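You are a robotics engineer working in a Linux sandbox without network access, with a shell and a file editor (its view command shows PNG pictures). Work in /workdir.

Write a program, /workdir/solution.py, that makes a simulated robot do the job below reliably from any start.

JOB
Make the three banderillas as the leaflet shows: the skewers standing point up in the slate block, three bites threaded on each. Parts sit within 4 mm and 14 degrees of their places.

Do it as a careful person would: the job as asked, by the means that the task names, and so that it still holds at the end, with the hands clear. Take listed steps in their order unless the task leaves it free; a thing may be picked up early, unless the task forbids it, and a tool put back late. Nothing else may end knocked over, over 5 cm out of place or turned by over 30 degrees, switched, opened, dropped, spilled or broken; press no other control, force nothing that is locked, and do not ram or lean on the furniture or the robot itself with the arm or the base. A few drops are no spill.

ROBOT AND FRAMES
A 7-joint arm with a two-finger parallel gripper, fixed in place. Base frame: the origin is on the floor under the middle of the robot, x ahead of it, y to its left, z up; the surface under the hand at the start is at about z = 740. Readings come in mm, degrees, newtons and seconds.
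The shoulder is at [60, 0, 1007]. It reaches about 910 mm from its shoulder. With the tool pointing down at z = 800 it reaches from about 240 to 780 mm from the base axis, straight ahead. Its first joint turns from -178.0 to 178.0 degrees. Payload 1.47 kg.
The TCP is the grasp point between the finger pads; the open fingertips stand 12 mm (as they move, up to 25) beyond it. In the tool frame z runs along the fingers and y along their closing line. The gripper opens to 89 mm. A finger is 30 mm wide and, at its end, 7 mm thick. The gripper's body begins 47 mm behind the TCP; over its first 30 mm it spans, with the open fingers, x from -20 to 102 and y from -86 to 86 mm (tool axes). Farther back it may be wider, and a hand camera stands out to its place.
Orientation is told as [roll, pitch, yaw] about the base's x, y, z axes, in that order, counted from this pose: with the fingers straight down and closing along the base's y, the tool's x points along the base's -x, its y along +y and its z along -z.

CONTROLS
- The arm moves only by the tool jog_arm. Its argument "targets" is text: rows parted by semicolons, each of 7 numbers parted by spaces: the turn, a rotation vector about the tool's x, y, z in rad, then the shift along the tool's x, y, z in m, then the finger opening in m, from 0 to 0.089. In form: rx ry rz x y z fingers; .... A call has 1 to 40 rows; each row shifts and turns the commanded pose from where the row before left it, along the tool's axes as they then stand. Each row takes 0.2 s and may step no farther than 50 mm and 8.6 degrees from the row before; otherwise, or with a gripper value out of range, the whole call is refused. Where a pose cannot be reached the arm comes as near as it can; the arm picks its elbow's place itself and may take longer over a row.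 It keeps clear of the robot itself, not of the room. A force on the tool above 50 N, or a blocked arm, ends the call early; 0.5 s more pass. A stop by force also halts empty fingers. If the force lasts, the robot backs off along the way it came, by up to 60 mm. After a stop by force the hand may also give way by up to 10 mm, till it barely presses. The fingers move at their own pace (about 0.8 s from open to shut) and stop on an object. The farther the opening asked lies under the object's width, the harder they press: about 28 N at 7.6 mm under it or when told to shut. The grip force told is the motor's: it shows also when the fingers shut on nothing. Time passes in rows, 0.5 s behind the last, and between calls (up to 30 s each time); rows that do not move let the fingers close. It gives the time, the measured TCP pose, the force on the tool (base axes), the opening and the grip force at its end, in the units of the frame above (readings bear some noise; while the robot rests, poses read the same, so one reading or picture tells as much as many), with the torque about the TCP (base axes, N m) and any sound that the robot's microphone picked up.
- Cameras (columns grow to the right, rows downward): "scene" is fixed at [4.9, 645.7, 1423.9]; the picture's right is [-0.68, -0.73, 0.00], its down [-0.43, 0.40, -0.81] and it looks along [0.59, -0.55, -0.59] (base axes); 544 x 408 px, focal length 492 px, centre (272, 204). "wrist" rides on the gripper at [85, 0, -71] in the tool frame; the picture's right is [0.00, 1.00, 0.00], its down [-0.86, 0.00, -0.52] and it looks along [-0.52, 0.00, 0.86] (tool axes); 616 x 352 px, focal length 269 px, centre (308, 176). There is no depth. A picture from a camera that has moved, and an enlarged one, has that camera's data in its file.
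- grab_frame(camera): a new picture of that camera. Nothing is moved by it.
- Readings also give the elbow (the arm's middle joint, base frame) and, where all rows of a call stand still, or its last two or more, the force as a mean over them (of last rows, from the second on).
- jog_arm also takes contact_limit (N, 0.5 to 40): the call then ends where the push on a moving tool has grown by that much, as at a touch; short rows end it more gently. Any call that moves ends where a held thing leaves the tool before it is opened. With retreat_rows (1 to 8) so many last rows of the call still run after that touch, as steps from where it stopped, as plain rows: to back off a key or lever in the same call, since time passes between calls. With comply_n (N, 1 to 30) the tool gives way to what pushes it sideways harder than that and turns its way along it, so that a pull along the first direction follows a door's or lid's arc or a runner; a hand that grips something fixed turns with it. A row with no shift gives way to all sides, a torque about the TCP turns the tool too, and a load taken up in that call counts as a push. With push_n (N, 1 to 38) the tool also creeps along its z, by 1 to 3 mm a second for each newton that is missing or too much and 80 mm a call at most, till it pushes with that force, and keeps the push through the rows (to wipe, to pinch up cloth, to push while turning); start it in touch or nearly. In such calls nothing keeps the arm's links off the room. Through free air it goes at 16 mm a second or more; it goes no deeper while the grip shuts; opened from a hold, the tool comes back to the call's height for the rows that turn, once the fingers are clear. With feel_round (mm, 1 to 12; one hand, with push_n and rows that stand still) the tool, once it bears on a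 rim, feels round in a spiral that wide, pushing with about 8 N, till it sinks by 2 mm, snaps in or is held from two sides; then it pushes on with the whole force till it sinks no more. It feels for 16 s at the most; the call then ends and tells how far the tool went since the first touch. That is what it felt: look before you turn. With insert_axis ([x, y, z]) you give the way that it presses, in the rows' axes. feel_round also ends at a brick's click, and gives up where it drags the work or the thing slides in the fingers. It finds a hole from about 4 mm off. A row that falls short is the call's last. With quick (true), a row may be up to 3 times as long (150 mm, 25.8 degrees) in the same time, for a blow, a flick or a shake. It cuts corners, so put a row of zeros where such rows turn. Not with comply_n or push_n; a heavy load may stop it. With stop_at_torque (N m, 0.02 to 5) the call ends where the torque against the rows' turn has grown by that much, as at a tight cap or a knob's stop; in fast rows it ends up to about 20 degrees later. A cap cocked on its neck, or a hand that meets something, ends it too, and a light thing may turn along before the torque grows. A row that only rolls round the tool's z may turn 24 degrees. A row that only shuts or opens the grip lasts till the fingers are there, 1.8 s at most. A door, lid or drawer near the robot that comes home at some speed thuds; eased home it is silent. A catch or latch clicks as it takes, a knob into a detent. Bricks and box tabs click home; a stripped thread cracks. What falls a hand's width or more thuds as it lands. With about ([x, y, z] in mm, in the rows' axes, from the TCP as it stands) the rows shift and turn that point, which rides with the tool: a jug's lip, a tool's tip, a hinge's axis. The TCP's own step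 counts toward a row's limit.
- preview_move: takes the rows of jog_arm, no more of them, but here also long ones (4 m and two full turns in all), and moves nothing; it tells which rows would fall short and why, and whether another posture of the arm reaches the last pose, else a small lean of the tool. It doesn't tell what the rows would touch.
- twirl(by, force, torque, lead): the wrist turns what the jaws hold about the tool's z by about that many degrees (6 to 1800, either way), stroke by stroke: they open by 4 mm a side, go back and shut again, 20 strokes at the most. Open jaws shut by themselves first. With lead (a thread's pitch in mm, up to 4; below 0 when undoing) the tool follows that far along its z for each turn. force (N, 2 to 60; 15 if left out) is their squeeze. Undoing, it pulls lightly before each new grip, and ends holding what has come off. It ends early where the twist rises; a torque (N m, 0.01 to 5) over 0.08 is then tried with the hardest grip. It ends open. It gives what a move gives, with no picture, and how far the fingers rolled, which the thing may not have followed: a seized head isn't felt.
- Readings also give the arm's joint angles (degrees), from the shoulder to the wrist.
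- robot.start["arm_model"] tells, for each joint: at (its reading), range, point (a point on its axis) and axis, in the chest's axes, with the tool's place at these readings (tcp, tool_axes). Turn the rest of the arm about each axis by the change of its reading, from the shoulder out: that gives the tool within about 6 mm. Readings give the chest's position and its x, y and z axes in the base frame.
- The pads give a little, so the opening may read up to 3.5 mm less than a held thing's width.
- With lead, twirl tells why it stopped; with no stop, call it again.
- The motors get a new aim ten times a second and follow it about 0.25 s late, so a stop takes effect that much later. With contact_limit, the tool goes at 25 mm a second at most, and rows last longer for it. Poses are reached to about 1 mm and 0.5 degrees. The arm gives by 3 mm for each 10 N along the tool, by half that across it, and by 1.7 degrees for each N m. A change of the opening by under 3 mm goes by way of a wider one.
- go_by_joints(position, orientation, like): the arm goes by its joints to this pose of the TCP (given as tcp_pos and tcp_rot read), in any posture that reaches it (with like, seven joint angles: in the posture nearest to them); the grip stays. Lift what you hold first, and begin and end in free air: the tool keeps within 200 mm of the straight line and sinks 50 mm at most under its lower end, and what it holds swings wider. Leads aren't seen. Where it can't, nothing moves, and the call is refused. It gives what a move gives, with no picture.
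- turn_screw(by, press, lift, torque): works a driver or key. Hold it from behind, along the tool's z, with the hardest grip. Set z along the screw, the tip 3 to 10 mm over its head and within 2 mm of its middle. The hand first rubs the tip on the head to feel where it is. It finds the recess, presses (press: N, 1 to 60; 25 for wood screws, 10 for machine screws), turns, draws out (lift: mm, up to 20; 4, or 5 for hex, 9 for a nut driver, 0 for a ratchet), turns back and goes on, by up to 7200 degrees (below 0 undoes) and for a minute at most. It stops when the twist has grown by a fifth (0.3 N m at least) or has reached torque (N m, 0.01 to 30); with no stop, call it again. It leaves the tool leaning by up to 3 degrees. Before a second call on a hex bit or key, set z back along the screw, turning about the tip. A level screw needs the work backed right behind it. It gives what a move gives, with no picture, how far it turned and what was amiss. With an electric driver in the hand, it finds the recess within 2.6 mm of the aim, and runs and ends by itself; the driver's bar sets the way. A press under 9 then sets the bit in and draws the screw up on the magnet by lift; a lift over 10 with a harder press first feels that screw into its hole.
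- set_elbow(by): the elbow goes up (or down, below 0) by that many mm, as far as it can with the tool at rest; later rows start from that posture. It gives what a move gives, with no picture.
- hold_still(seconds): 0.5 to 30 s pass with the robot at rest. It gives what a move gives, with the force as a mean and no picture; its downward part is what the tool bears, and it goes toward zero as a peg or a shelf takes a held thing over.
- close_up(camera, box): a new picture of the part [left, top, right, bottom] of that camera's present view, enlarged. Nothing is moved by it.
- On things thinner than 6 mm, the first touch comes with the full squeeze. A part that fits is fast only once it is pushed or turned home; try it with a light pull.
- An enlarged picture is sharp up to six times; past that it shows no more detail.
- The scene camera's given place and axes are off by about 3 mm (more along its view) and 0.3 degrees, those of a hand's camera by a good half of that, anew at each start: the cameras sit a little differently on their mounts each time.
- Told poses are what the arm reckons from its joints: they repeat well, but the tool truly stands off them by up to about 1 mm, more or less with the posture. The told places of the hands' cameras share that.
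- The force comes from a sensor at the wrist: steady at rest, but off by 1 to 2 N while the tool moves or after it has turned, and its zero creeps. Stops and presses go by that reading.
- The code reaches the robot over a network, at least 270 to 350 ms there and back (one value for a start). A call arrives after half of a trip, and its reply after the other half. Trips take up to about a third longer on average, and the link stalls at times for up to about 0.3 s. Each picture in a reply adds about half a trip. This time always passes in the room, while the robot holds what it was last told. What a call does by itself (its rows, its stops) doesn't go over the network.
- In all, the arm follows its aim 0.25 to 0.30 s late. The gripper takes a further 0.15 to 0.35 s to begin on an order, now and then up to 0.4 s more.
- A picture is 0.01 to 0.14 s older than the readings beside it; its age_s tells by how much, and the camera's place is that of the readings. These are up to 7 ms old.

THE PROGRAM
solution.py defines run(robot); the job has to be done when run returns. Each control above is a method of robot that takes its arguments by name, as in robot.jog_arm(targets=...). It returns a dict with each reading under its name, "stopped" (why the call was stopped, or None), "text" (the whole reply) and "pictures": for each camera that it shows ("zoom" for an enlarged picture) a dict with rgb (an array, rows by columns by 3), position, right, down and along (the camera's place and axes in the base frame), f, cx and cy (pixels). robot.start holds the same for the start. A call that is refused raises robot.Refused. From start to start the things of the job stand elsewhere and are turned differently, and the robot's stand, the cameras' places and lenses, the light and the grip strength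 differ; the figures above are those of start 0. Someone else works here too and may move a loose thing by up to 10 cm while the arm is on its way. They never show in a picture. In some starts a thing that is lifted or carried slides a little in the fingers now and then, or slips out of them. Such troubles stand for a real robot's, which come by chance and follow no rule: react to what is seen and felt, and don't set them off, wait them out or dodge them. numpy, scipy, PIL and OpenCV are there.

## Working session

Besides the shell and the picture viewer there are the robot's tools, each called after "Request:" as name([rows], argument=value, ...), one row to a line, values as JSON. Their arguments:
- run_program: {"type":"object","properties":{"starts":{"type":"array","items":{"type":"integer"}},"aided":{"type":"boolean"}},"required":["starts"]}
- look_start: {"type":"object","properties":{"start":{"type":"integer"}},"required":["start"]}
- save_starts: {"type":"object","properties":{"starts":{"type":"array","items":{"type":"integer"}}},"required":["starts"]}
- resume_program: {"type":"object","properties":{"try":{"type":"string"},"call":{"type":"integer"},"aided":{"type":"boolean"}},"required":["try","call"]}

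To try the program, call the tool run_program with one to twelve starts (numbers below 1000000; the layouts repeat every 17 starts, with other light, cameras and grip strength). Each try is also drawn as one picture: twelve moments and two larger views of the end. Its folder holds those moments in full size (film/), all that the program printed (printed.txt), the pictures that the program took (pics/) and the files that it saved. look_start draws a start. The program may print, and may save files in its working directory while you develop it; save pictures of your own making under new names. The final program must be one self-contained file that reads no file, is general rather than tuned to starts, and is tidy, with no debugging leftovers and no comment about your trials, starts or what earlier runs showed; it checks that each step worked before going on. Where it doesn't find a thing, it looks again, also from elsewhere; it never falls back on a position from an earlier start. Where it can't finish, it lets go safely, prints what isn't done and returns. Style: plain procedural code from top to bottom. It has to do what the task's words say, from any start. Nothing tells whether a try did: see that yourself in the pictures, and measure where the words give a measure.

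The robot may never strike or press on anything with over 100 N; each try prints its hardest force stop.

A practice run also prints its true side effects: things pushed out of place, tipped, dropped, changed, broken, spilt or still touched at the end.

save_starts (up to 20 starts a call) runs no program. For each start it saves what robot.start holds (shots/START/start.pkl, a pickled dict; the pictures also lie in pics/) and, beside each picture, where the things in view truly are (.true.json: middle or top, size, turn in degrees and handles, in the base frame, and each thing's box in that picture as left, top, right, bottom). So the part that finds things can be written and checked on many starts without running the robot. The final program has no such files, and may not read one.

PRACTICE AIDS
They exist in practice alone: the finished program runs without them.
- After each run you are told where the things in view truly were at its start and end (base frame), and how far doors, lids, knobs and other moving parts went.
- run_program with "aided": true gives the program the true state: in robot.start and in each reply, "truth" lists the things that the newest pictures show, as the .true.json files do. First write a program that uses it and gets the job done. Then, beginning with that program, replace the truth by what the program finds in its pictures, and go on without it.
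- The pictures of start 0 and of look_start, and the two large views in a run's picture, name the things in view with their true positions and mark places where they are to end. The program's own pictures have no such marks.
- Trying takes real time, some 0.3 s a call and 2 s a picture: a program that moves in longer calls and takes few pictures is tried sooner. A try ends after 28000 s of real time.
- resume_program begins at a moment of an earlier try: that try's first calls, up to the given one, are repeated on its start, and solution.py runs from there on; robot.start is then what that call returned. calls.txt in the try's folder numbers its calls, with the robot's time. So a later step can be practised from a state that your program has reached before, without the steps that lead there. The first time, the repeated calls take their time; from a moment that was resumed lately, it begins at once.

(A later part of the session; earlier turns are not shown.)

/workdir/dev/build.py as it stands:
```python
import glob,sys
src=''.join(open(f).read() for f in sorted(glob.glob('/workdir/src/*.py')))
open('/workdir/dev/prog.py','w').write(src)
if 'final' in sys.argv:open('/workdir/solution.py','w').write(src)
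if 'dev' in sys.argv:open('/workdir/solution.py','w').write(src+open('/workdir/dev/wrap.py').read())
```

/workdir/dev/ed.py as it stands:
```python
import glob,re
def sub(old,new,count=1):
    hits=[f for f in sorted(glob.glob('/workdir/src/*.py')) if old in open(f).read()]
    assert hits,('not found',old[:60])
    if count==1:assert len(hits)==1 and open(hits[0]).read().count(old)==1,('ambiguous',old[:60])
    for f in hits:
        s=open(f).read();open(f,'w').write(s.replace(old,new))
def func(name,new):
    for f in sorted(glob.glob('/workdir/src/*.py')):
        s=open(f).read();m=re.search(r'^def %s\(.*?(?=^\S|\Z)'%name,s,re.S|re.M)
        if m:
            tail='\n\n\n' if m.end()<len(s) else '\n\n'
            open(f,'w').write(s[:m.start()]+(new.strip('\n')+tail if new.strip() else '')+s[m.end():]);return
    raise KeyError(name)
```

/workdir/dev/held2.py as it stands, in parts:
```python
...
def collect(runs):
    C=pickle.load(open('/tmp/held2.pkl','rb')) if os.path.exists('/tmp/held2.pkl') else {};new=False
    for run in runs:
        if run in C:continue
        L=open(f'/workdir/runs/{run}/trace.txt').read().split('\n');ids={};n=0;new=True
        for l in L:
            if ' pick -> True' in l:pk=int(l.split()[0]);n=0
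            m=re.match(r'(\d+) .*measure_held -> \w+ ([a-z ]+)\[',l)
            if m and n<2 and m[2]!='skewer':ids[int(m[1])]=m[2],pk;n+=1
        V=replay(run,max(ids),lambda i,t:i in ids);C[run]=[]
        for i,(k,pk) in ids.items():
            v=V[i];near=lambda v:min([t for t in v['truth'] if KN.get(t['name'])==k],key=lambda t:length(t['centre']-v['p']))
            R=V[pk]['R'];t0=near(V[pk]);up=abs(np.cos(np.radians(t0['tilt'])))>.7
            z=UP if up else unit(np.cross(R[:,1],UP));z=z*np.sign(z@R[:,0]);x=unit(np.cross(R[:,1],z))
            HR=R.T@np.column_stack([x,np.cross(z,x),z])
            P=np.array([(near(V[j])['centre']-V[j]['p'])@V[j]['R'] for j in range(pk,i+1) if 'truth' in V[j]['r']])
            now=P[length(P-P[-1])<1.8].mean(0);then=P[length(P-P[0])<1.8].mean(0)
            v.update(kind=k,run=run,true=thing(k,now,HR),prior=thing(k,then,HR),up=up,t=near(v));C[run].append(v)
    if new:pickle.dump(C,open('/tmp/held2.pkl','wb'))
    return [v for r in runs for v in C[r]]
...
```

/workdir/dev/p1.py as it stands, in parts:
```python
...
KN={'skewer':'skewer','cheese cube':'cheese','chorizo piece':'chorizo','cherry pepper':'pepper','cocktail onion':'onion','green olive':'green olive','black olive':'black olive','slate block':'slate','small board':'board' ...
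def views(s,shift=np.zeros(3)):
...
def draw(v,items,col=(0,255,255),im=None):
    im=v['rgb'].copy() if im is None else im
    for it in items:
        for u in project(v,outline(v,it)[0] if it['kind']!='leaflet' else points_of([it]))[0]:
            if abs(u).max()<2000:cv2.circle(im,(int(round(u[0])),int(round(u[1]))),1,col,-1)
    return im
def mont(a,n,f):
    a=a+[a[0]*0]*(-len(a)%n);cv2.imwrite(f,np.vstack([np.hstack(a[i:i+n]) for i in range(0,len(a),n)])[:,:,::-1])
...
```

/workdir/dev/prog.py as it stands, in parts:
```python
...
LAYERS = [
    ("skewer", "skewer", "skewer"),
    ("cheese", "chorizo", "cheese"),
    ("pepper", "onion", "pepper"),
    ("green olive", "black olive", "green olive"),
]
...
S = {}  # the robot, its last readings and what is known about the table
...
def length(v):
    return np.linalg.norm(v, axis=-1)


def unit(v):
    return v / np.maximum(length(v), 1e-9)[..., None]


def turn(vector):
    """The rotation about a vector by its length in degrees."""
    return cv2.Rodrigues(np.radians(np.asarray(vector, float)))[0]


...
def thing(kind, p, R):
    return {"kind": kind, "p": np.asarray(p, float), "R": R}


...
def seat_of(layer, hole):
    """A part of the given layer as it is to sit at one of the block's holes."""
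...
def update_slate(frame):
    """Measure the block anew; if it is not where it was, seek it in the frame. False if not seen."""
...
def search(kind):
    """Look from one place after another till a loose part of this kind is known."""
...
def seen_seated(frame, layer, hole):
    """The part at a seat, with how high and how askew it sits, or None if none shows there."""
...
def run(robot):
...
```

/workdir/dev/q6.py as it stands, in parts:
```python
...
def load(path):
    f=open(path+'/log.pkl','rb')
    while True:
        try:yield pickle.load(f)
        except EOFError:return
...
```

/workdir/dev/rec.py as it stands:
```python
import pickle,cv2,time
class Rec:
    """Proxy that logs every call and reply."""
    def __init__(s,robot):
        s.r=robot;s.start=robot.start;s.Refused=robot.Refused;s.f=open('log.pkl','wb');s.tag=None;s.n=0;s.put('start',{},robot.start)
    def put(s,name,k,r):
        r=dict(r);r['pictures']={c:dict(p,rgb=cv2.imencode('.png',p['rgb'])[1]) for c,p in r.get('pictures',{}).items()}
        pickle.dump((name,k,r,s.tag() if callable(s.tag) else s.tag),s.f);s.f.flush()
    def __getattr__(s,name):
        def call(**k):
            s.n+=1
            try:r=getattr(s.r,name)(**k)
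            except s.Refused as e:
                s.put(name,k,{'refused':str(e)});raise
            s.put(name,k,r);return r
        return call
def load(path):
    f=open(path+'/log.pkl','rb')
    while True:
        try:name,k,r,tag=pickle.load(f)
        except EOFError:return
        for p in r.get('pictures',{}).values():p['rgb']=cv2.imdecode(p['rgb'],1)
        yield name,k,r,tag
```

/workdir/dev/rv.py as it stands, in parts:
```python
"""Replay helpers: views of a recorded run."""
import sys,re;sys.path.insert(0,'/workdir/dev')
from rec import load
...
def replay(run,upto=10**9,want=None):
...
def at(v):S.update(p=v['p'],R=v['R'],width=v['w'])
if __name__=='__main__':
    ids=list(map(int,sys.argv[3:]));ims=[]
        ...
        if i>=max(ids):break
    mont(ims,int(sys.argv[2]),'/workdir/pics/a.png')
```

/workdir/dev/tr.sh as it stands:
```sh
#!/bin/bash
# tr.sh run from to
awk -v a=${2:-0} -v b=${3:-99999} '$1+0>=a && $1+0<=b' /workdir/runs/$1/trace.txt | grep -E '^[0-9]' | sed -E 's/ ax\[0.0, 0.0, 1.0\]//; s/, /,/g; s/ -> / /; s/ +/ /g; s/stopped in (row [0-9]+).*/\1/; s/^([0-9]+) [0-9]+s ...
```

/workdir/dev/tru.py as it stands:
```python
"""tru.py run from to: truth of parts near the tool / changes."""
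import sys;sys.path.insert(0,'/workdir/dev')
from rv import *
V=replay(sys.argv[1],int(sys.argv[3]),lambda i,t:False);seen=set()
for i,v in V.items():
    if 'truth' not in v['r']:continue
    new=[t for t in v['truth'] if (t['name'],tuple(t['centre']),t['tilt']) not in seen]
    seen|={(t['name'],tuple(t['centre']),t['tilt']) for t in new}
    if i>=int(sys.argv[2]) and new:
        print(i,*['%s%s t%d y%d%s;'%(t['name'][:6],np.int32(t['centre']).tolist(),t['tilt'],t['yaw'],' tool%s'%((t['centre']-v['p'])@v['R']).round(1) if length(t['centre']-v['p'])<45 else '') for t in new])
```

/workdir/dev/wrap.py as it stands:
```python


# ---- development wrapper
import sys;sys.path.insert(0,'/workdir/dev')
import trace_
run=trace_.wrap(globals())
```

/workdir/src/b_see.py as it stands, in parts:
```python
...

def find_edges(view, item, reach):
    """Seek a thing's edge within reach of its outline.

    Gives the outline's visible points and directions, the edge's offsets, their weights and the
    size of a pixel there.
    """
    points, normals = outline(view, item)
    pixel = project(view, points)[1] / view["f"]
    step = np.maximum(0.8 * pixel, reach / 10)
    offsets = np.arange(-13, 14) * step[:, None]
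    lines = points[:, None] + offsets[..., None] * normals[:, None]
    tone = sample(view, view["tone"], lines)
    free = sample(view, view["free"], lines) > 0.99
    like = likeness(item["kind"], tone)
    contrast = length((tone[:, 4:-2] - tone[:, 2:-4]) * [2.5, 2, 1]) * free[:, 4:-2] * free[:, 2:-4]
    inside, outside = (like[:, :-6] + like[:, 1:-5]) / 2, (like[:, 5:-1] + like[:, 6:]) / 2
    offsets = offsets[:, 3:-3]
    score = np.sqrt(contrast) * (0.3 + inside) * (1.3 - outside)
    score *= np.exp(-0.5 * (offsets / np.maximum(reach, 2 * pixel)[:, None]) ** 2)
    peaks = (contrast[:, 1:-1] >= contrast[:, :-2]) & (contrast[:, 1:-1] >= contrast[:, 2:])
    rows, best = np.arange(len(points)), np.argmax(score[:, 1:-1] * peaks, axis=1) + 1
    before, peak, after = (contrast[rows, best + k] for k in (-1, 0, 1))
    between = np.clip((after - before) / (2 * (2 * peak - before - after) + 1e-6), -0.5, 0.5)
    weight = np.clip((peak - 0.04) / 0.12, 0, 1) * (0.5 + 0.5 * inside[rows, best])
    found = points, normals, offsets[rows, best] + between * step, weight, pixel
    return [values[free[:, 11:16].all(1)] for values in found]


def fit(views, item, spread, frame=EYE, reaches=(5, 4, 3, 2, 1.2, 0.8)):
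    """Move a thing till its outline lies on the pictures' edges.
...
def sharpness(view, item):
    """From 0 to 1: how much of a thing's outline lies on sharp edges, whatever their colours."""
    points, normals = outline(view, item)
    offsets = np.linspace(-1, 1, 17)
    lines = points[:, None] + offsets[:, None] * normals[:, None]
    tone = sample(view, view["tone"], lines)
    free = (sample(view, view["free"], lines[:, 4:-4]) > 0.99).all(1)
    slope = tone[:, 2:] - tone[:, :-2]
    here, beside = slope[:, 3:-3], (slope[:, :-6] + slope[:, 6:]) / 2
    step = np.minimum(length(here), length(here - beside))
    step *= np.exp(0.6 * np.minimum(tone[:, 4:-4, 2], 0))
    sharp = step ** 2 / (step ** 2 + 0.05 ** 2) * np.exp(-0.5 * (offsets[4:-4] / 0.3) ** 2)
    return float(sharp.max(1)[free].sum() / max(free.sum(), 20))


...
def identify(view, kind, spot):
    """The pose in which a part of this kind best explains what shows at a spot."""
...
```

```bash
cd /workdir && for a in "025_start25 136 158" "025_start9 118 143" "025_start30 112 134"; do echo $a; dev/tr.sh $a | grep -v "plan_seat\|lower False" | cut -c1-110; python dev/tru.py $a | cut -c1-150; done
```

```text
025_start25 136 158
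137 measure_held True cheese[-8.8,0.4,18.5] ax[0.74,0.0,-0.67] yaw0 w22.0 {h=0.84 c=0.96}
137 update_slate True slate[447.1,48.5,756.0] yaw84 ma0.89
140 measure_held True cheese[-8.7,0.6,18.5] ax[0.77,-0.0,-0.64] yaw0 w22.0 {h=0.83 c=0.96}
140 update_slate True slate[446.8,48.5,756.0] yaw85 ma0.89
141 lower True err[-0.1,-0.3,-0.2] F[0.0,0.0,0.0]
142 STOP [438.9,-39.7,904.6] F[-0.1,0.0,1.2] row 5
146 measure_held True cheese[-10.3,1.0,19.7] ax[0.79,-0.0,-0.62] yaw0 w22.0 {h=0.84 c=0.94}
146 update_slate True slate[447.4,48.4,756.0] yaw85 ma0.88
147 lower True err[-0.3,0.1,0.1] F[0.3,0.1,-0.1]
148 STOP [438.9,-40.5,904.4] F[-0.2,0.1,1.5] row 6
152 measure_held True cheese[-9.1,0.8,18.1] ax[0.77,-0.0,-0.64] yaw0 w22.0 {h=0.85 c=0.96}
152 update_slate True slate[447.2,48.2,756.0] yaw85 ma0.88
153 lower True err[-0.5,-0.4,0.2] F[0.1,0.3,-0.2]
154 lower True err[-0.4,-0.1,0.1] F[0.0,-0.3,0.0]
155 STOP [438.9,-41.5,888.2] F[-0.1,-0.5,-0.8] row 4
155 lower_onto_seat True 
158 seen_seated cheese[438.7,-31.7,799.1] yaw82 ma0.96 hi1.17 as2.25 
138 cheese[440, -30, 906] t8 y-95 tool[-7.9 -0.4 19.9];
141 cheese[439, -30, 890] t10 y-95 tool[-7.5 -0.3 19.6];
142 skewer[439, -30, 814] t0 y175; cheese[440, -30, 886] t10 y-95 tool[-7.9  0.3 19.5];
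143 cheese[438, -30, 906] t10 y-95 tool[-7.5 -0.7 19. ];
144 cheese[439, -30, 906] t10 y-96 tool[-7.6 -0.6 19.4];
147 cheese[439, -30, 892] t12 y-95 tool[-8.2 -0.2 19.4];
148 skewer[439, -31, 814] t0 y175; cheese[440, -29, 886] t12 y-95 tool[-7.4  0.  20.4];
149 cheese[439, -29, 908] t12 y-95 tool[-7.5 -0.6 19.4];
153 cheese[439, -31, 890] t10 y-95 tool[-7.7 -0.1 20.1];
154 cheese[439, -31, 876] t10 y-95 tool[-7.8 -0.2 19.8];
155 skewer[439, -30, 815] t1 y175; cheese[439, -32, 870] t9 y-95 tool[-7.8 -0.7 19. ];
156 skewer[438, -31, 814] t0 y175; cheese[438, -31, 798] t0 y-97;
025_start9 118 143
119 pick True w22.1
122 measure_held True cheese[4.3,-0.0,17.4] ax[0.91,0.0,-0.42] yaw0 w22.1 {h=0.99 c=0.93}
122 update_slate True slate[454.4,133.8,755.9] yaw114 ma0.93
123 lower True err[-1.0,-0.6,-0.0] F[0.0,0.0,0.0]
124 STOP [496.1,45.6,887.6] F[0.0,0.1,1.4] row 6
128 measure_held True cheese[4.7,-0.2,17.8] ax[0.91,-0.0,-0.42] yaw0 w22.1 {h=0.99 c=0.92}
128 update_slate True slate[454.2,133.4,755.9] yaw114 ma0.95
129 lower True err[-0.2,-0.3,0.3] F[0.0,-0.1,0.0]
130 STOP [495.5,44.8,887.6] F[-0.1,-0.1,1.7] row 6
134 measure_held True cheese[4.6,-0.0,17.7] ax[0.91,-0.0,-0.42] yaw0 w22.1 {h=0.99 c=0.92}
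134 update_slate True slate[454.2,133.3,755.9] yaw114 ma0.93
135 lower True err[0.0,-0.2,-0.5] F[0.2,0.0,0.1]
136 STOP [496.1,43.3,887.6] F[0.0,0.1,1.2] row 5
140 measure_held True cheese[4.7,-0.2,17.8] ax[0.91,-0.0,-0.42] yaw0 w22.1 {h=0.99 c=0.93}
140 update_slate True slate[454.0,133.7,755.9] yaw114 ma0.93
141 lower True err[-0.3,-0.1,0.0] F[0.2,0.1,-0.1]
142 lower True err[-0.3,-0.3,0.1] F[-0.1,0.0,0.0]
143 lower True err[-0.2,0.1,-0.5] F[0.1,0.0,0.1]
143 lower_onto_seat True 
118 cheese[755, -153, 751] t90 y154 tool[ 6.3 -0.4 18. ];
119 cheese[755, -152, 791] t90 y154 tool[ 6.   0.4 18.4];
120 cheese[487, 65, 905] t1 y25 tool[ 6.3  0.1 18.3];
121 cheese[487, 64, 905] t1 y25 tool[ 5.9 -0.3 17.5];
123 cheese[487, 62, 891] t1 y25 tool[ 5.9  0.3 18. ];
124 cheese[488, 63, 886] t0 y25 tool[ 6.6 -0.  18.1];
125 cheese[487, 62, 908] t0 y25 tool[ 6.7 -0.2 17.8];
126 cheese[487, 62, 907] t0 y25 tool[ 6.1 -0.3 18.2];
129 cheese[488, 62, 892] t1 y25 tool[ 6.9  0.7 18.1];
130 skewer[487, 64, 814] t0 y-62; cheese[488, 62, 886] t1 y25 tool[ 6.5  0.5 17.7];
131 cheese[487, 62, 908] t1 y25 tool[ 6.7 -0.2 18.1];
135 cheese[488, 60, 891] t0 y25 tool[ 6.4  0.2 17.8];
136 cheese[488, 60, 886] t0 y25 tool[ 6.4 -0.3 17.5];
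137 cheese[487, 60, 907] t0 y25 tool[ 6.  -0.5 18. ];
138 cheese[487, 61, 907] t1 y24 tool[ 6.2 -0.2 18.2];
141 cheese[486, 63, 891] t0 y24 tool[ 6.1 -0.6 18.2];
142 cheese[487, 63, 877] t0 y25 tool[ 5.9  0.6 18. ];
143 skewer[487, 64, 814] t1 y-62 tool[20.3  0.5 12. ]; cheese[487, 63, 799] t1 y25 tool[ 6.3  0.2 17.5];
025_start30 112 134
113 pick True w21.9
116 measure_held True cheese[-8.9,-1.0,18.2] ax[0.69,0.0,-0.72] yaw-180 w21.9 {h=0.80 c=0.96}
116 update_slate True slate[558.3,119.8,756.1] yaw9 ma0.84
117 lower True err[0.2,-0.6,0.3] F[-0.4,0.0,-0.4]
118 STOP [477.9,113.1,904.9] F[0.1,-0.2,1.7] row 6
122 measure_held True cheese[-9.6,-0.6,17.5] ax[0.79,0.0,-0.62] yaw0 w21.9 {h=0.75 c=0.98}
122 update_slate True slate[558.1,119.9,756.1] yaw9 ma0.87
125 measure_held True cheese[-8.5,-0.4,18.7] ax[0.64,0.0,-0.77] yaw180 w21.9 {h=0.69 c=0.94}
125 update_slate True slate[558.0,120.5,756.1] yaw9 ma0.80
128 measure_held True cheese[-9.8,-0.6,17.3] ax[0.79,0.0,-0.62] yaw0 w21.9 {h=0.80 c=0.97}
128 update_slate True slate[558.2,120.0,756.1] yaw9 ma0.85
131 measure_held True cheese[-5.4,-0.6,16.2] ax[0.67,0.0,-0.74] yaw180 w21.9 {h=0.69 c=0.98}
131 update_slate True slate[558.2,120.5,756.1] yaw9 ma0.85
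134 measure_held True cheese[-9.8,-1.0,17.4] ax[0.79,0.0,-0.62] yaw0 w21.9 {h=0.81 c=0.96}
134 update_slate True slate[558.2,120.1,756.1] yaw9 ma0.84
134 lower_onto_seat False 
112 cheese[619, -130, 760] t1 y-118 tool[-8.3 -0.2 18.4];
113 cheese[619, -130, 800] t1 y-118 tool[-9.  -0.5 18. ];
114 cheese[479, 106, 908] t1 y-80 tool[-8.5 -0.1 18.2];
117 cheese[479, 105, 891] t4 y-80 tool[-8.1 -0.3 18.1];
118 cheese[479, 107, 886] t4 y-80 tool[-8.7 -0.1 17.9];
119 cheese[479, 106, 906] t4 y-80 tool[-8.5 -0.3 18.1];
123 cheese[479, 105, 907] t12 y-80 tool[-8.4 -0.2 18. ];
126 cheese[479, 107, 907] t0 y-80 tool[-8.2 -0.4 18.2];
132 cheese[478, 108, 903] t2 y-80 tool[-8.2  0.  17.2];
134 cheese[479, 108, 903] t2 y-80 tool[-8.1 -0.9 17.4];
```

```bash
cd /workdir && cat > dev/q7.py <<'E'
import sys;sys.path.insert(0,'/workdir/dev')
from rv import *
ids=[121,122,293]
V=replay('025_start9',295,lambda i,t:i in ids)
sl=thing('slate',[453,137,756],turn([0,0,115]))
ims=[draw(V[i],[sl]) for i in ids]
V=replay('025_start25',140,lambda i,t:i in (55,94,137));ims+=[V[i]['rgb'] for i in (55,94,137)]
mont(ims,2,'/workdir/pics/a.png')
E
python dev/q7.py
```

```text
(no output)
```

View /workdir/pics/a.png

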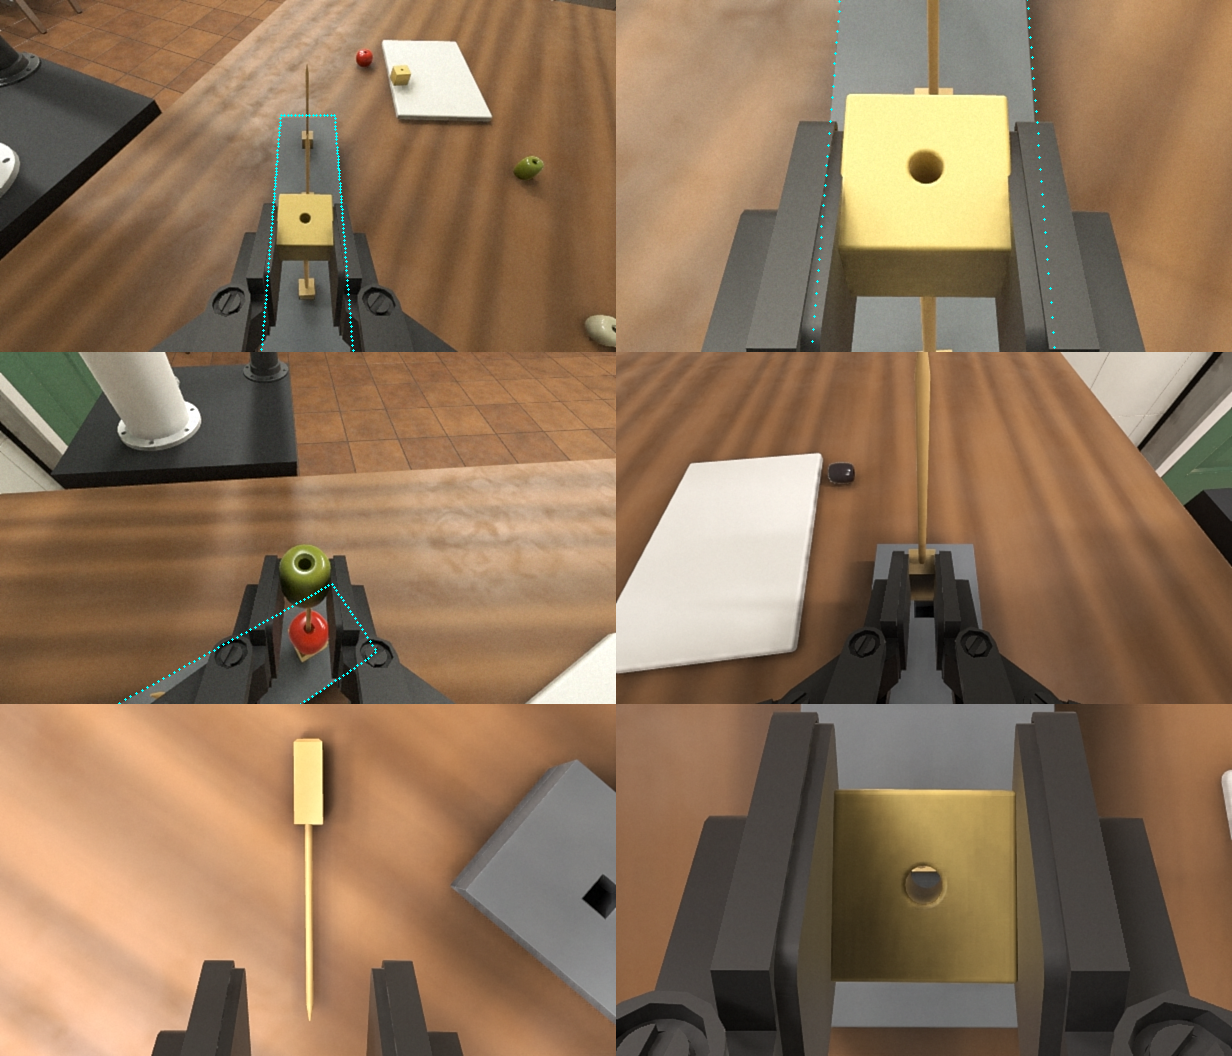

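```bash
cd /workdir && dev/tr.sh 025_start25 90 100 | cut -c1-140; dev/tr.sh 025_start25 420 440 | cut -c1-140; python dev/tru.py 025_start25 420 440; cat > dev/q7.py <<'E'
import sys;sys.path.insert(0,'/workdir/dev')
from rv import *
V=replay('025_start25',433,lambda i,t:i in (94,426,432));v=V[94];print(S['cast'])
for y,x in ((80,308),(200,309),(80,250),(200,100)):
    t=v['tone'][y,x];print(v['rgb'][y,x],t,np.degrees(np.arctan2(-t[1],t[0])),np.hypot(*t[:2]))
mont([V[i]['rgb'] for i in (426,432)],2,'/workdir/pics/a.png')
E
python dev/q7.py
```

```text
90 release_at_seat True 
90 add_part[0,1] True 
92 take_posture True [34,-34,1,162,0,26,0]
94 identify skewer[424.1,254.3,746.0] ax[-0.82,-0.57,0.0] yaw-145 ma0.58 me0.45 
94 look_closely False skewer[423.9,253.4,746.8] ax[-0.82,-0.58,-0.0] yaw-144
94 add_part[0,2] False 
98 loose +ske(420,250L) - zooms 2
420 take_posture True [-18,-30,0,139,0,46,0]
420 unwind None 
423 look_closely True black olive[506.4,-175.0,750.2] ax[1.0,-0.0,0.0] yaw0 ma0.59 me0.79
423 plan_pick {cost=1.90 p=[506.7,-175.0,770.0] R=(y179 t25 r0) above=[-18,32,0,99,-8,74,-14] opening=34.30 direct=True} 
426 fit black olive[505.0,-173.9,750.2] ax[1.0,-0.04,0.0] yaw-2 ma0.34 me0.79 
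426 pick False w33.5
426 add_part[3,1] False 
429 look_closely True black olive[506.3,-175.1,750.2] ax[-1.0,0.0,0.0] yaw179 ma0.57 me0.78
429 plan_pick {cost=1.90 p=[506.6,-175.1,770.0] R=(y179 t25 r0) above=[-18,32,0,99,-8,74,-14] opening=34.30 direct=True} 
432 fit black olive[505.1,-174.3,750.2] ax[-1.0,0.02,0.0] yaw179 ma0.31 me0.78 
432 pick False w33.5
432 add_part[3,1] False 
435 look_closely True black olive[506.1,-175.2,750.2] ax[1.0,-0.01,0.0] yaw0 ma0.58 me0.78
435 plan_pick {cost=1.90 p=[506.4,-175.2,770.0] R=(y179 t25 r0) above=[-18,32,0,99,-8,74,-14] opening=34.30 direct=True} 
438 fit black olive[509.2,-175.0,750.2] ax[1.0,-0.0,0.0] yaw0 ma0.49 me0.78 
440 lower True err[0.1,-0.2,0.1] F[-0.1,0.0,0.3]
[ 0.02407808 -0.04920096]
[254 227 148] [ 0.08205824 -0.36073643  0.30670404] 77.18475 0.36995178
[255 229 152] [ 0.07017688 -0.33561474  0.31223202] 78.189644 0.34287322
[196 144 105] [ 0.26930457 -0.24774699 -0.03386593] 42.612534 0.3659283
[249 189 145] [ 0.23821239 -0.20495991  0.23501682] 40.708973 0.31425104
```

View /workdir/pics/a.png

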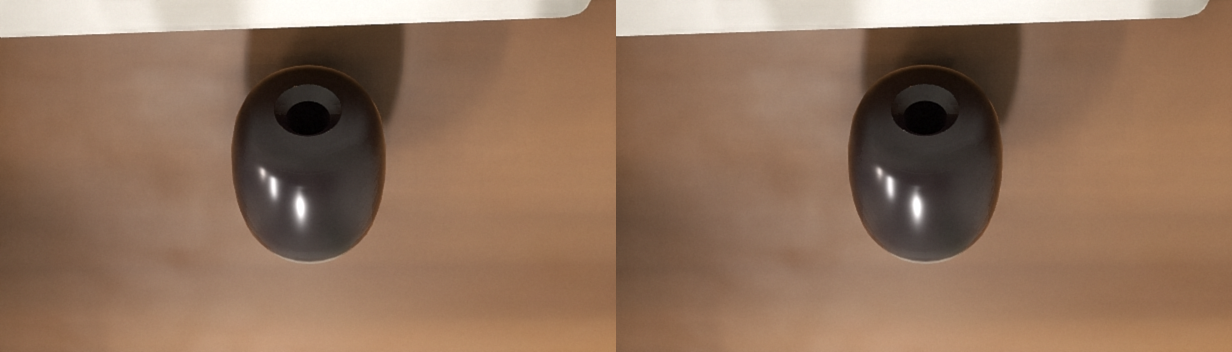

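```bash
cd /workdir && cat > dev/reg.py <<'E'
"""Regression of hover fits / look_closely / slate fits / seen_seated on logged views."""
import sys,pickle,os,glob;sys.path.insert(0,'/workdir/dev')
from rv import *
def parse(l):
    m=re.search(r'([a-z]+(?: olive)?)(\[.*?\]) ax(\[.*?\]) yaw(-?\d+)',l);a=np.array(eval(m[3]))
    return thing(m[1],eval(m[2]),turn([0,0,float(m[4])])@turn([0,0 if abs(a[2])>.7 else 90,0]))
def collect(run):
    f='/tmp/reg_%s.pkl'%run
    if os.path.exists(f):return pickle.load(open(f,'rb'))
    E={};boards=[];slate=None;built=[0,0,0];held=None
    for l in open(f'/workdir/runs/{run}/trace.txt'):
        if not l[0].isdigit():continue
        i=int(l.split()[0]);ctx=dict(boards=boards,slate=slate,built=list(built))
        if 'find_slabs -> [board' in l:boards=[parse('board'+x) for x in l.split('board')[1:]]
        if 'find_slabs -> [slate' in l:slate=parse(l)
        m=re.search(r'add_part\[(\d), (\d)\] -> True',l)
        if m:built[int(m[2])]=int(m[1])+1
        if 'look_closely ->' in l:last=parse(l);E[i]=('close',last,ctx,'True' in l)
        if ' fit ->' in l:E[i]=('hover',last,ctx,parse(l))
        if 'seen_seated ->' in l and 'None' not in l:E[i]=('seated',parse(l),ctx,None)
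        if 'measure_held ->' in l:held=parse(l);a=unit(np.array(eval(re.search(r'ax(\[.*?\])',l)[1])));x=unit(np.cross([0,1,0],a));held['R']=np.column_stack([x,np.cross(a,x),a]);hi=i
        if 'update_slate' in l:
            if held and hi==i:E[i-1]=('slate',held,ctx,None)
            slate=parse(l)
    V=replay(run,max(E),lambda i,t:i in E);out=[]
    for i,e in E.items():
        v=V[i];v['tone']=np.float16(v['tone']);v['free']=np.uint8(v['free']);v.pop('rgb');v['run']=run;out.append((v,*e))
    pickle.dump(out,open(f,'wb'));return out
def work(run):
    O=[]
    for v,what,part,ctx,x in collect(run):
        if what not in WH:continue
        v=dict(v,tone=np.float32(v['tone']),free=np.float32(v['free']));at(v);S.update(ctx,leaflet=[],loose=[]);k=part['kind']
        if what=='close':s=identify(v,k,part['p']);sc=s['merit']
        if what=='hover':s=prog.refind(v,part) if hasattr(prog,'refind') else fit([v],part,(5,5,0,0,0,4));sc=s['match']
        if what=='seated':
            if k=='skewer':continue
            layer=[k in L for L in LAYERS].index(True);hole=int(np.argmin([length(seat_of(layer,h)['p']-part['p']) for h in range(3)]))
            prog.take_zoom=lambda *a:v;s=seen_seated(v,layer,hole) or dict(part,match=0);sc=s['match']
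        if what=='slate':S['held']=part;ok=update_slate(v);s=S['slate'];sc=s.get('match',0)*ok;k='slate'
        T=[t for t in v['truth'] if KN.get(t['name'],t['name'][:5])==k]
        if not T:continue
        c=s['p']+(44*s['R'][:,2] if k=='skewer' else 0);c0=part['p']+(44*part['R'][:,2] if k=='skewer' else 0);t=min(T,key=lambda t:length(t['centre']-c))
        gone=what!='slate' and length(t['centre']-c0)>15
        O.append((what+'-gone'*int(gone),k,sc,length((c-t['centre'])[:2]),c[2]-t['centre'][2],run[1:3]+'_'+run[9:]+':%d'%v['i']))
    return O
WH=[a for a in sys.argv[1:] if 'start' not in a] or ['close','hover','seated','slate']
if __name__=='__main__':
    from multiprocessing import Pool
    cv2.setNumThreads(1)
    runs=[a for a in sys.argv[1:] if 'start' in a] or [f.split('/')[1] for f in sorted(glob.glob('runs/02[235]*/trace.txt')) if '025_start5' not in f]
    with Pool(2) as P:O=sum(P.map(work,runs,1),[])
    for key in sorted({o[:2] for o in O}):
        o=[x for x in O if x[:2]==key];a=np.array([x[2:5] for x in o])
        print('%-11s %-11s n%3d score mean %.2f min %.2f max %.2f (%s) xy mean %.1f max %.1f (%s) z %.1f..%.1f'%(*key,len(o),a[:,0].mean(),a[:,0].min(),a[:,0].max(),o[a[:,0].argmin()][5],a[:,1].mean(),a[:,1].max(),o[a[:,1].argmax()][5],a[:,2].min(),a[:,2].max()))
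E
time python dev/reg.py; df -h /tmp | tail -1
```

```text
close       black olive n 18 score mean 0.92 min 0.71 max 1.13 (23_8:421) xy mean 0.8 max 2.0 (23_13:553) z 0.5..1.1
close       cheese      n 28 score mean 1.34 min 0.94 max 1.45 (25_7:89) xy mean 0.7 max 1.5 (23_14:161) z -0.1..0.0
close       chorizo     n 12 score mean 1.29 min 0.88 max 1.41 (23_13:186) xy mean 0.6 max 1.3 (22_0:185) z 0.0..0.9
close       green olive n 31 score mean 1.13 min 0.79 max 1.35 (23_12:278) xy mean 0.8 max 1.8 (22_0:328) z 0.0..1.2
close       onion       n 11 score mean 1.31 min 1.00 max 1.44 (23_8:232) xy mean 0.8 max 1.3 (23_14:248) z 0.5..0.5
close       pepper      n 23 score mean 1.22 min 1.00 max 1.35 (23_8:211) xy mean 0.7 max 1.4 (25_25:310) z 0.5..0.5
close       skewer      n 43 score mean 0.90 min 0.44 max 0.96 (25_25:94) xy mean 0.8 max 1.6 (25_9:35) z 0.0..0.0
hover       black olive n 18 score mean 0.53 min 0.30 max 0.65 (25_25:432) xy mean 1.3 max 2.7 (25_25:438) z 0.5..1.2
hover       cheese      n 26 score mean 0.92 min 0.73 max 0.99 (25_9:154) xy mean 0.8 max 2.1 (25_7:92) z -0.1..0.0
hover       chorizo     n 12 score mean 0.88 min 0.73 max 0.95 (23_13:189) xy mean 0.9 max 2.1 (25_30:200) z 0.0..0.8
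hover       green olive n 31 score mean 0.77 min 0.57 max 0.95 (25_6:252) xy mean 1.1 max 3.1 (23_12:281) z 0.0..1.2
hover       onion       n 11 score mean 0.81 min 0.50 max 0.94 (23_8:235) xy mean 0.9 max 1.7 (22_0:281) z 0.5..0.5
hover       pepper      n 22 score mean 0.76 min 0.47 max 0.90 (25_25:313) xy mean 0.7 max 1.3 (25_6:187) z 0.5..0.5
hover       skewer      n 42 score mean 0.78 min 0.59 max 0.85 (23_13:49) xy mean 1.3 max 3.1 (23_13:88) z 0.0..0.0
hover-gone  cheese      n  2 score mean 0.02 min 0.00 max 0.04 (25_25:262) xy mean 58.8 max 65.6 (25_25:262) z 0.0..0.0
hover-gone  pepper      n  1 score mean 0.06 min 0.06 max 0.06 (22_0:237) xy mean 83.7 max 83.7 (22_0:237) z 0.5..0.5
seated      black olive n 28 score mean 0.68 min 0.54 max 0.78 (22_3:484) xy mean 1.3 max 2.9 (23_14:350) z -2.3..2.1
seated      cheese      n 34 score mean 0.85 min 0.43 max 0.98 (25_9:146) xy mean 1.4 max 2.8 (22_0:231) z -1.9..2.7
seated      chorizo     n 15 score mean 0.79 min 0.58 max 0.87 (25_30:213) xy mean 1.1 max 2.6 (22_0:273) z -0.8..1.3
seated      green olive n 74 score mean 0.64 min 0.48 max 0.77 (25_30:318) xy mean 1.4 max 4.6 (22_0:380) z -4.2..1.6
seated      onion       n 30 score mean 0.71 min 0.58 max 0.78 (25_9:299) xy mean 1.2 max 2.9 (22_0:353) z -0.9..1.2
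seated      pepper      n 40 score mean 0.63 min 0.41 max 0.86 (25_25:350) xy mean 1.1 max 3.5 (22_0:275) z -1.7..1.6
slate       slate       n271 score mean 0.87 min 0.00 max 0.99 (23_12:287) xy mean 2.6 max 296.8 (23_13:434) z -0.6..0.5
/dev/vda        252G  5.3G   76G   7% /
real	0m18.007s
user	0m32.362s
sys	0m2.211s
```

```bash
cd /workdir && grep "find_slabs" runs/023_start13/trace.txt | tail -2; sed -i "s/if 'find_slabs -> \[slate' in l:/if 'find_slabs -> [slate' in l and slate is None:/" dev/reg.py && rm /tmp/reg_023* && python - <<'E'
import sys;sys.path.insert(0,'dev')
from ed import *
sub('''    contrast = length((tone[:, 4:-2] - tone[:, 2:-4]) * [2.5, 2, 1]) * free[:, 4:-2] * free[:, 2:-4]
''','''    slope = (tone[:, 2:] - tone[:, :-2]) * [2.5, 2, 1] * (free[:, 2:] & free[:, :-2])[..., None]
    contrast = abruptness(slope, 2)
''')
sub('''def find_edges(''','''def abruptness(slope, gap):
    """The size of the steps along lines of tone, less the even shading found a gap to each side."""
    here, beside = slope[:, gap:-gap], (slope[:, :-2 * gap] + slope[:, 2 * gap:]) / 2
    return np.minimum(length(here), length(here - beside))


def find_edges(''')
sub('''    slope = tone[:, 2:] - tone[:, :-2]
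    here, beside = slope[:, 3:-3], (slope[:, :-6] + slope[:, 6:]) / 2
    step = np.minimum(length(here), length(here - beside))
    step *= np.exp(0.6 * np.minimum(tone[:, 4:-4, 2], 0))
''','''    step = abruptness(tone[:, 2:] - tone[:, :-2], 3) * np.exp(0.6 * np.minimum(tone[:, 4:-4, 2], 0))
''')
E
python dev/build.py; python dev/reg.py
```

```text
9 12s  find_slabs -> [slate[557.6, 119.9, 756.0] ax[0.0, 0.0, 1.0] yaw9 ma0.91] 
435 778s     find_slabs -> [] 
close       black olive n 18 score mean 0.84 min 0.66 max 1.08 (23_8:309) xy mean 0.9 max 1.5 (23_13:553) z 0.5..1.1
close       cheese      n 28 score mean 1.33 min 0.94 max 1.45 (25_7:89) xy mean 0.7 max 1.5 (23_14:161) z -0.1..0.0
close       chorizo     n 12 score mean 1.23 min 0.82 max 1.36 (23_13:186) xy mean 0.6 max 1.2 (22_0:185) z 0.0..0.9
close       green olive n 31 score mean 1.08 min 0.72 max 1.35 (23_12:278) xy mean 0.8 max 1.8 (22_0:328) z 0.0..1.2
close       onion       n 11 score mean 1.29 min 0.89 max 1.44 (23_8:232) xy mean 0.7 max 1.3 (22_0:278) z 0.5..0.5
close       pepper      n 23 score mean 1.16 min 0.84 max 1.35 (23_8:211) xy mean 0.7 max 1.2 (23_8:211) z 0.5..0.5
close       skewer      n 43 score mean 0.86 min 0.43 max 0.95 (25_25:94) xy mean 0.9 max 1.6 (25_9:35) z 0.0..0.0
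hover       black olive n 18 score mean 0.33 min 0.19 max 0.52 (25_30:328) xy mean 1.2 max 3.0 (25_25:432) z 0.5..1.2
hover       cheese      n 26 score mean 0.88 min 0.62 max 0.99 (25_6:93) xy mean 0.8 max 2.1 (25_7:92) z -0.1..0.0
hover       chorizo     n 12 score mean 0.82 min 0.69 max 0.92 (22_3:173) xy mean 0.9 max 2.1 (25_30:200) z 0.0..0.8
hover       green olive n 31 score mean 0.66 min 0.19 max 0.94 (25_6:252) xy mean 1.1 max 3.1 (23_12:281) z 0.0..1.2
hover       onion       n 11 score mean 0.75 min 0.27 max 0.94 (23_8:235) xy mean 0.9 max 1.7 (22_0:281) z 0.5..0.5
hover       pepper      n 22 score mean 0.65 min 0.15 max 0.89 (23_8:214) xy mean 0.7 max 1.3 (25_6:187) z 0.5..0.5
hover       skewer      n 42 score mean 0.71 min 0.52 max 0.84 (23_8:35) xy mean 1.3 max 3.7 (25_7:53) z 0.0..0.0
hover-gone  cheese      n  2 score mean 0.02 min 0.00 max 0.04 (25_25:262) xy mean 58.4 max 65.6 (25_25:262) z 0.0..0.0
hover-gone  pepper      n  1 score mean 0.06 min 0.06 max 0.06 (22_0:237) xy mean 83.7 max 83.7 (22_0:237) z 0.5..0.5
seated      black olive n 28 score mean 0.59 min 0.00 max 0.76 (22_3:484) xy mean 1.3 max 2.9 (23_14:350) z -1.9..6.7
seated      cheese      n 34 score mean 0.80 min 0.38 max 0.97 (25_9:146) xy mean 1.4 max 2.9 (25_25:251) z -2.1..2.7
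seated      chorizo     n 15 score mean 0.76 min 0.57 max 0.87 (25_30:213) xy mean 1.1 max 2.6 (22_0:273) z -1.0..0.8
seated      green olive n 74 score mean 0.60 min 0.45 max 0.77 (25_30:318) xy mean 1.3 max 4.5 (22_0:380) z -4.0..2.1
seated      onion       n 30 score mean 0.67 min 0.51 max 0.79 (22_0:294) xy mean 1.2 max 2.8 (22_0:353) z -0.8..1.0
seated      pepper      n 40 score mean 0.57 min 0.38 max 0.73 (22_0:266) xy mean 1.2 max 3.5 (22_0:275) z -2.1..1.3
slate       slate       n271 score mean 0.83 min 0.00 max 0.98 (23_12:287) xy mean 2.6 max 296.8 (23_13:434) z -0.5..0.5
```

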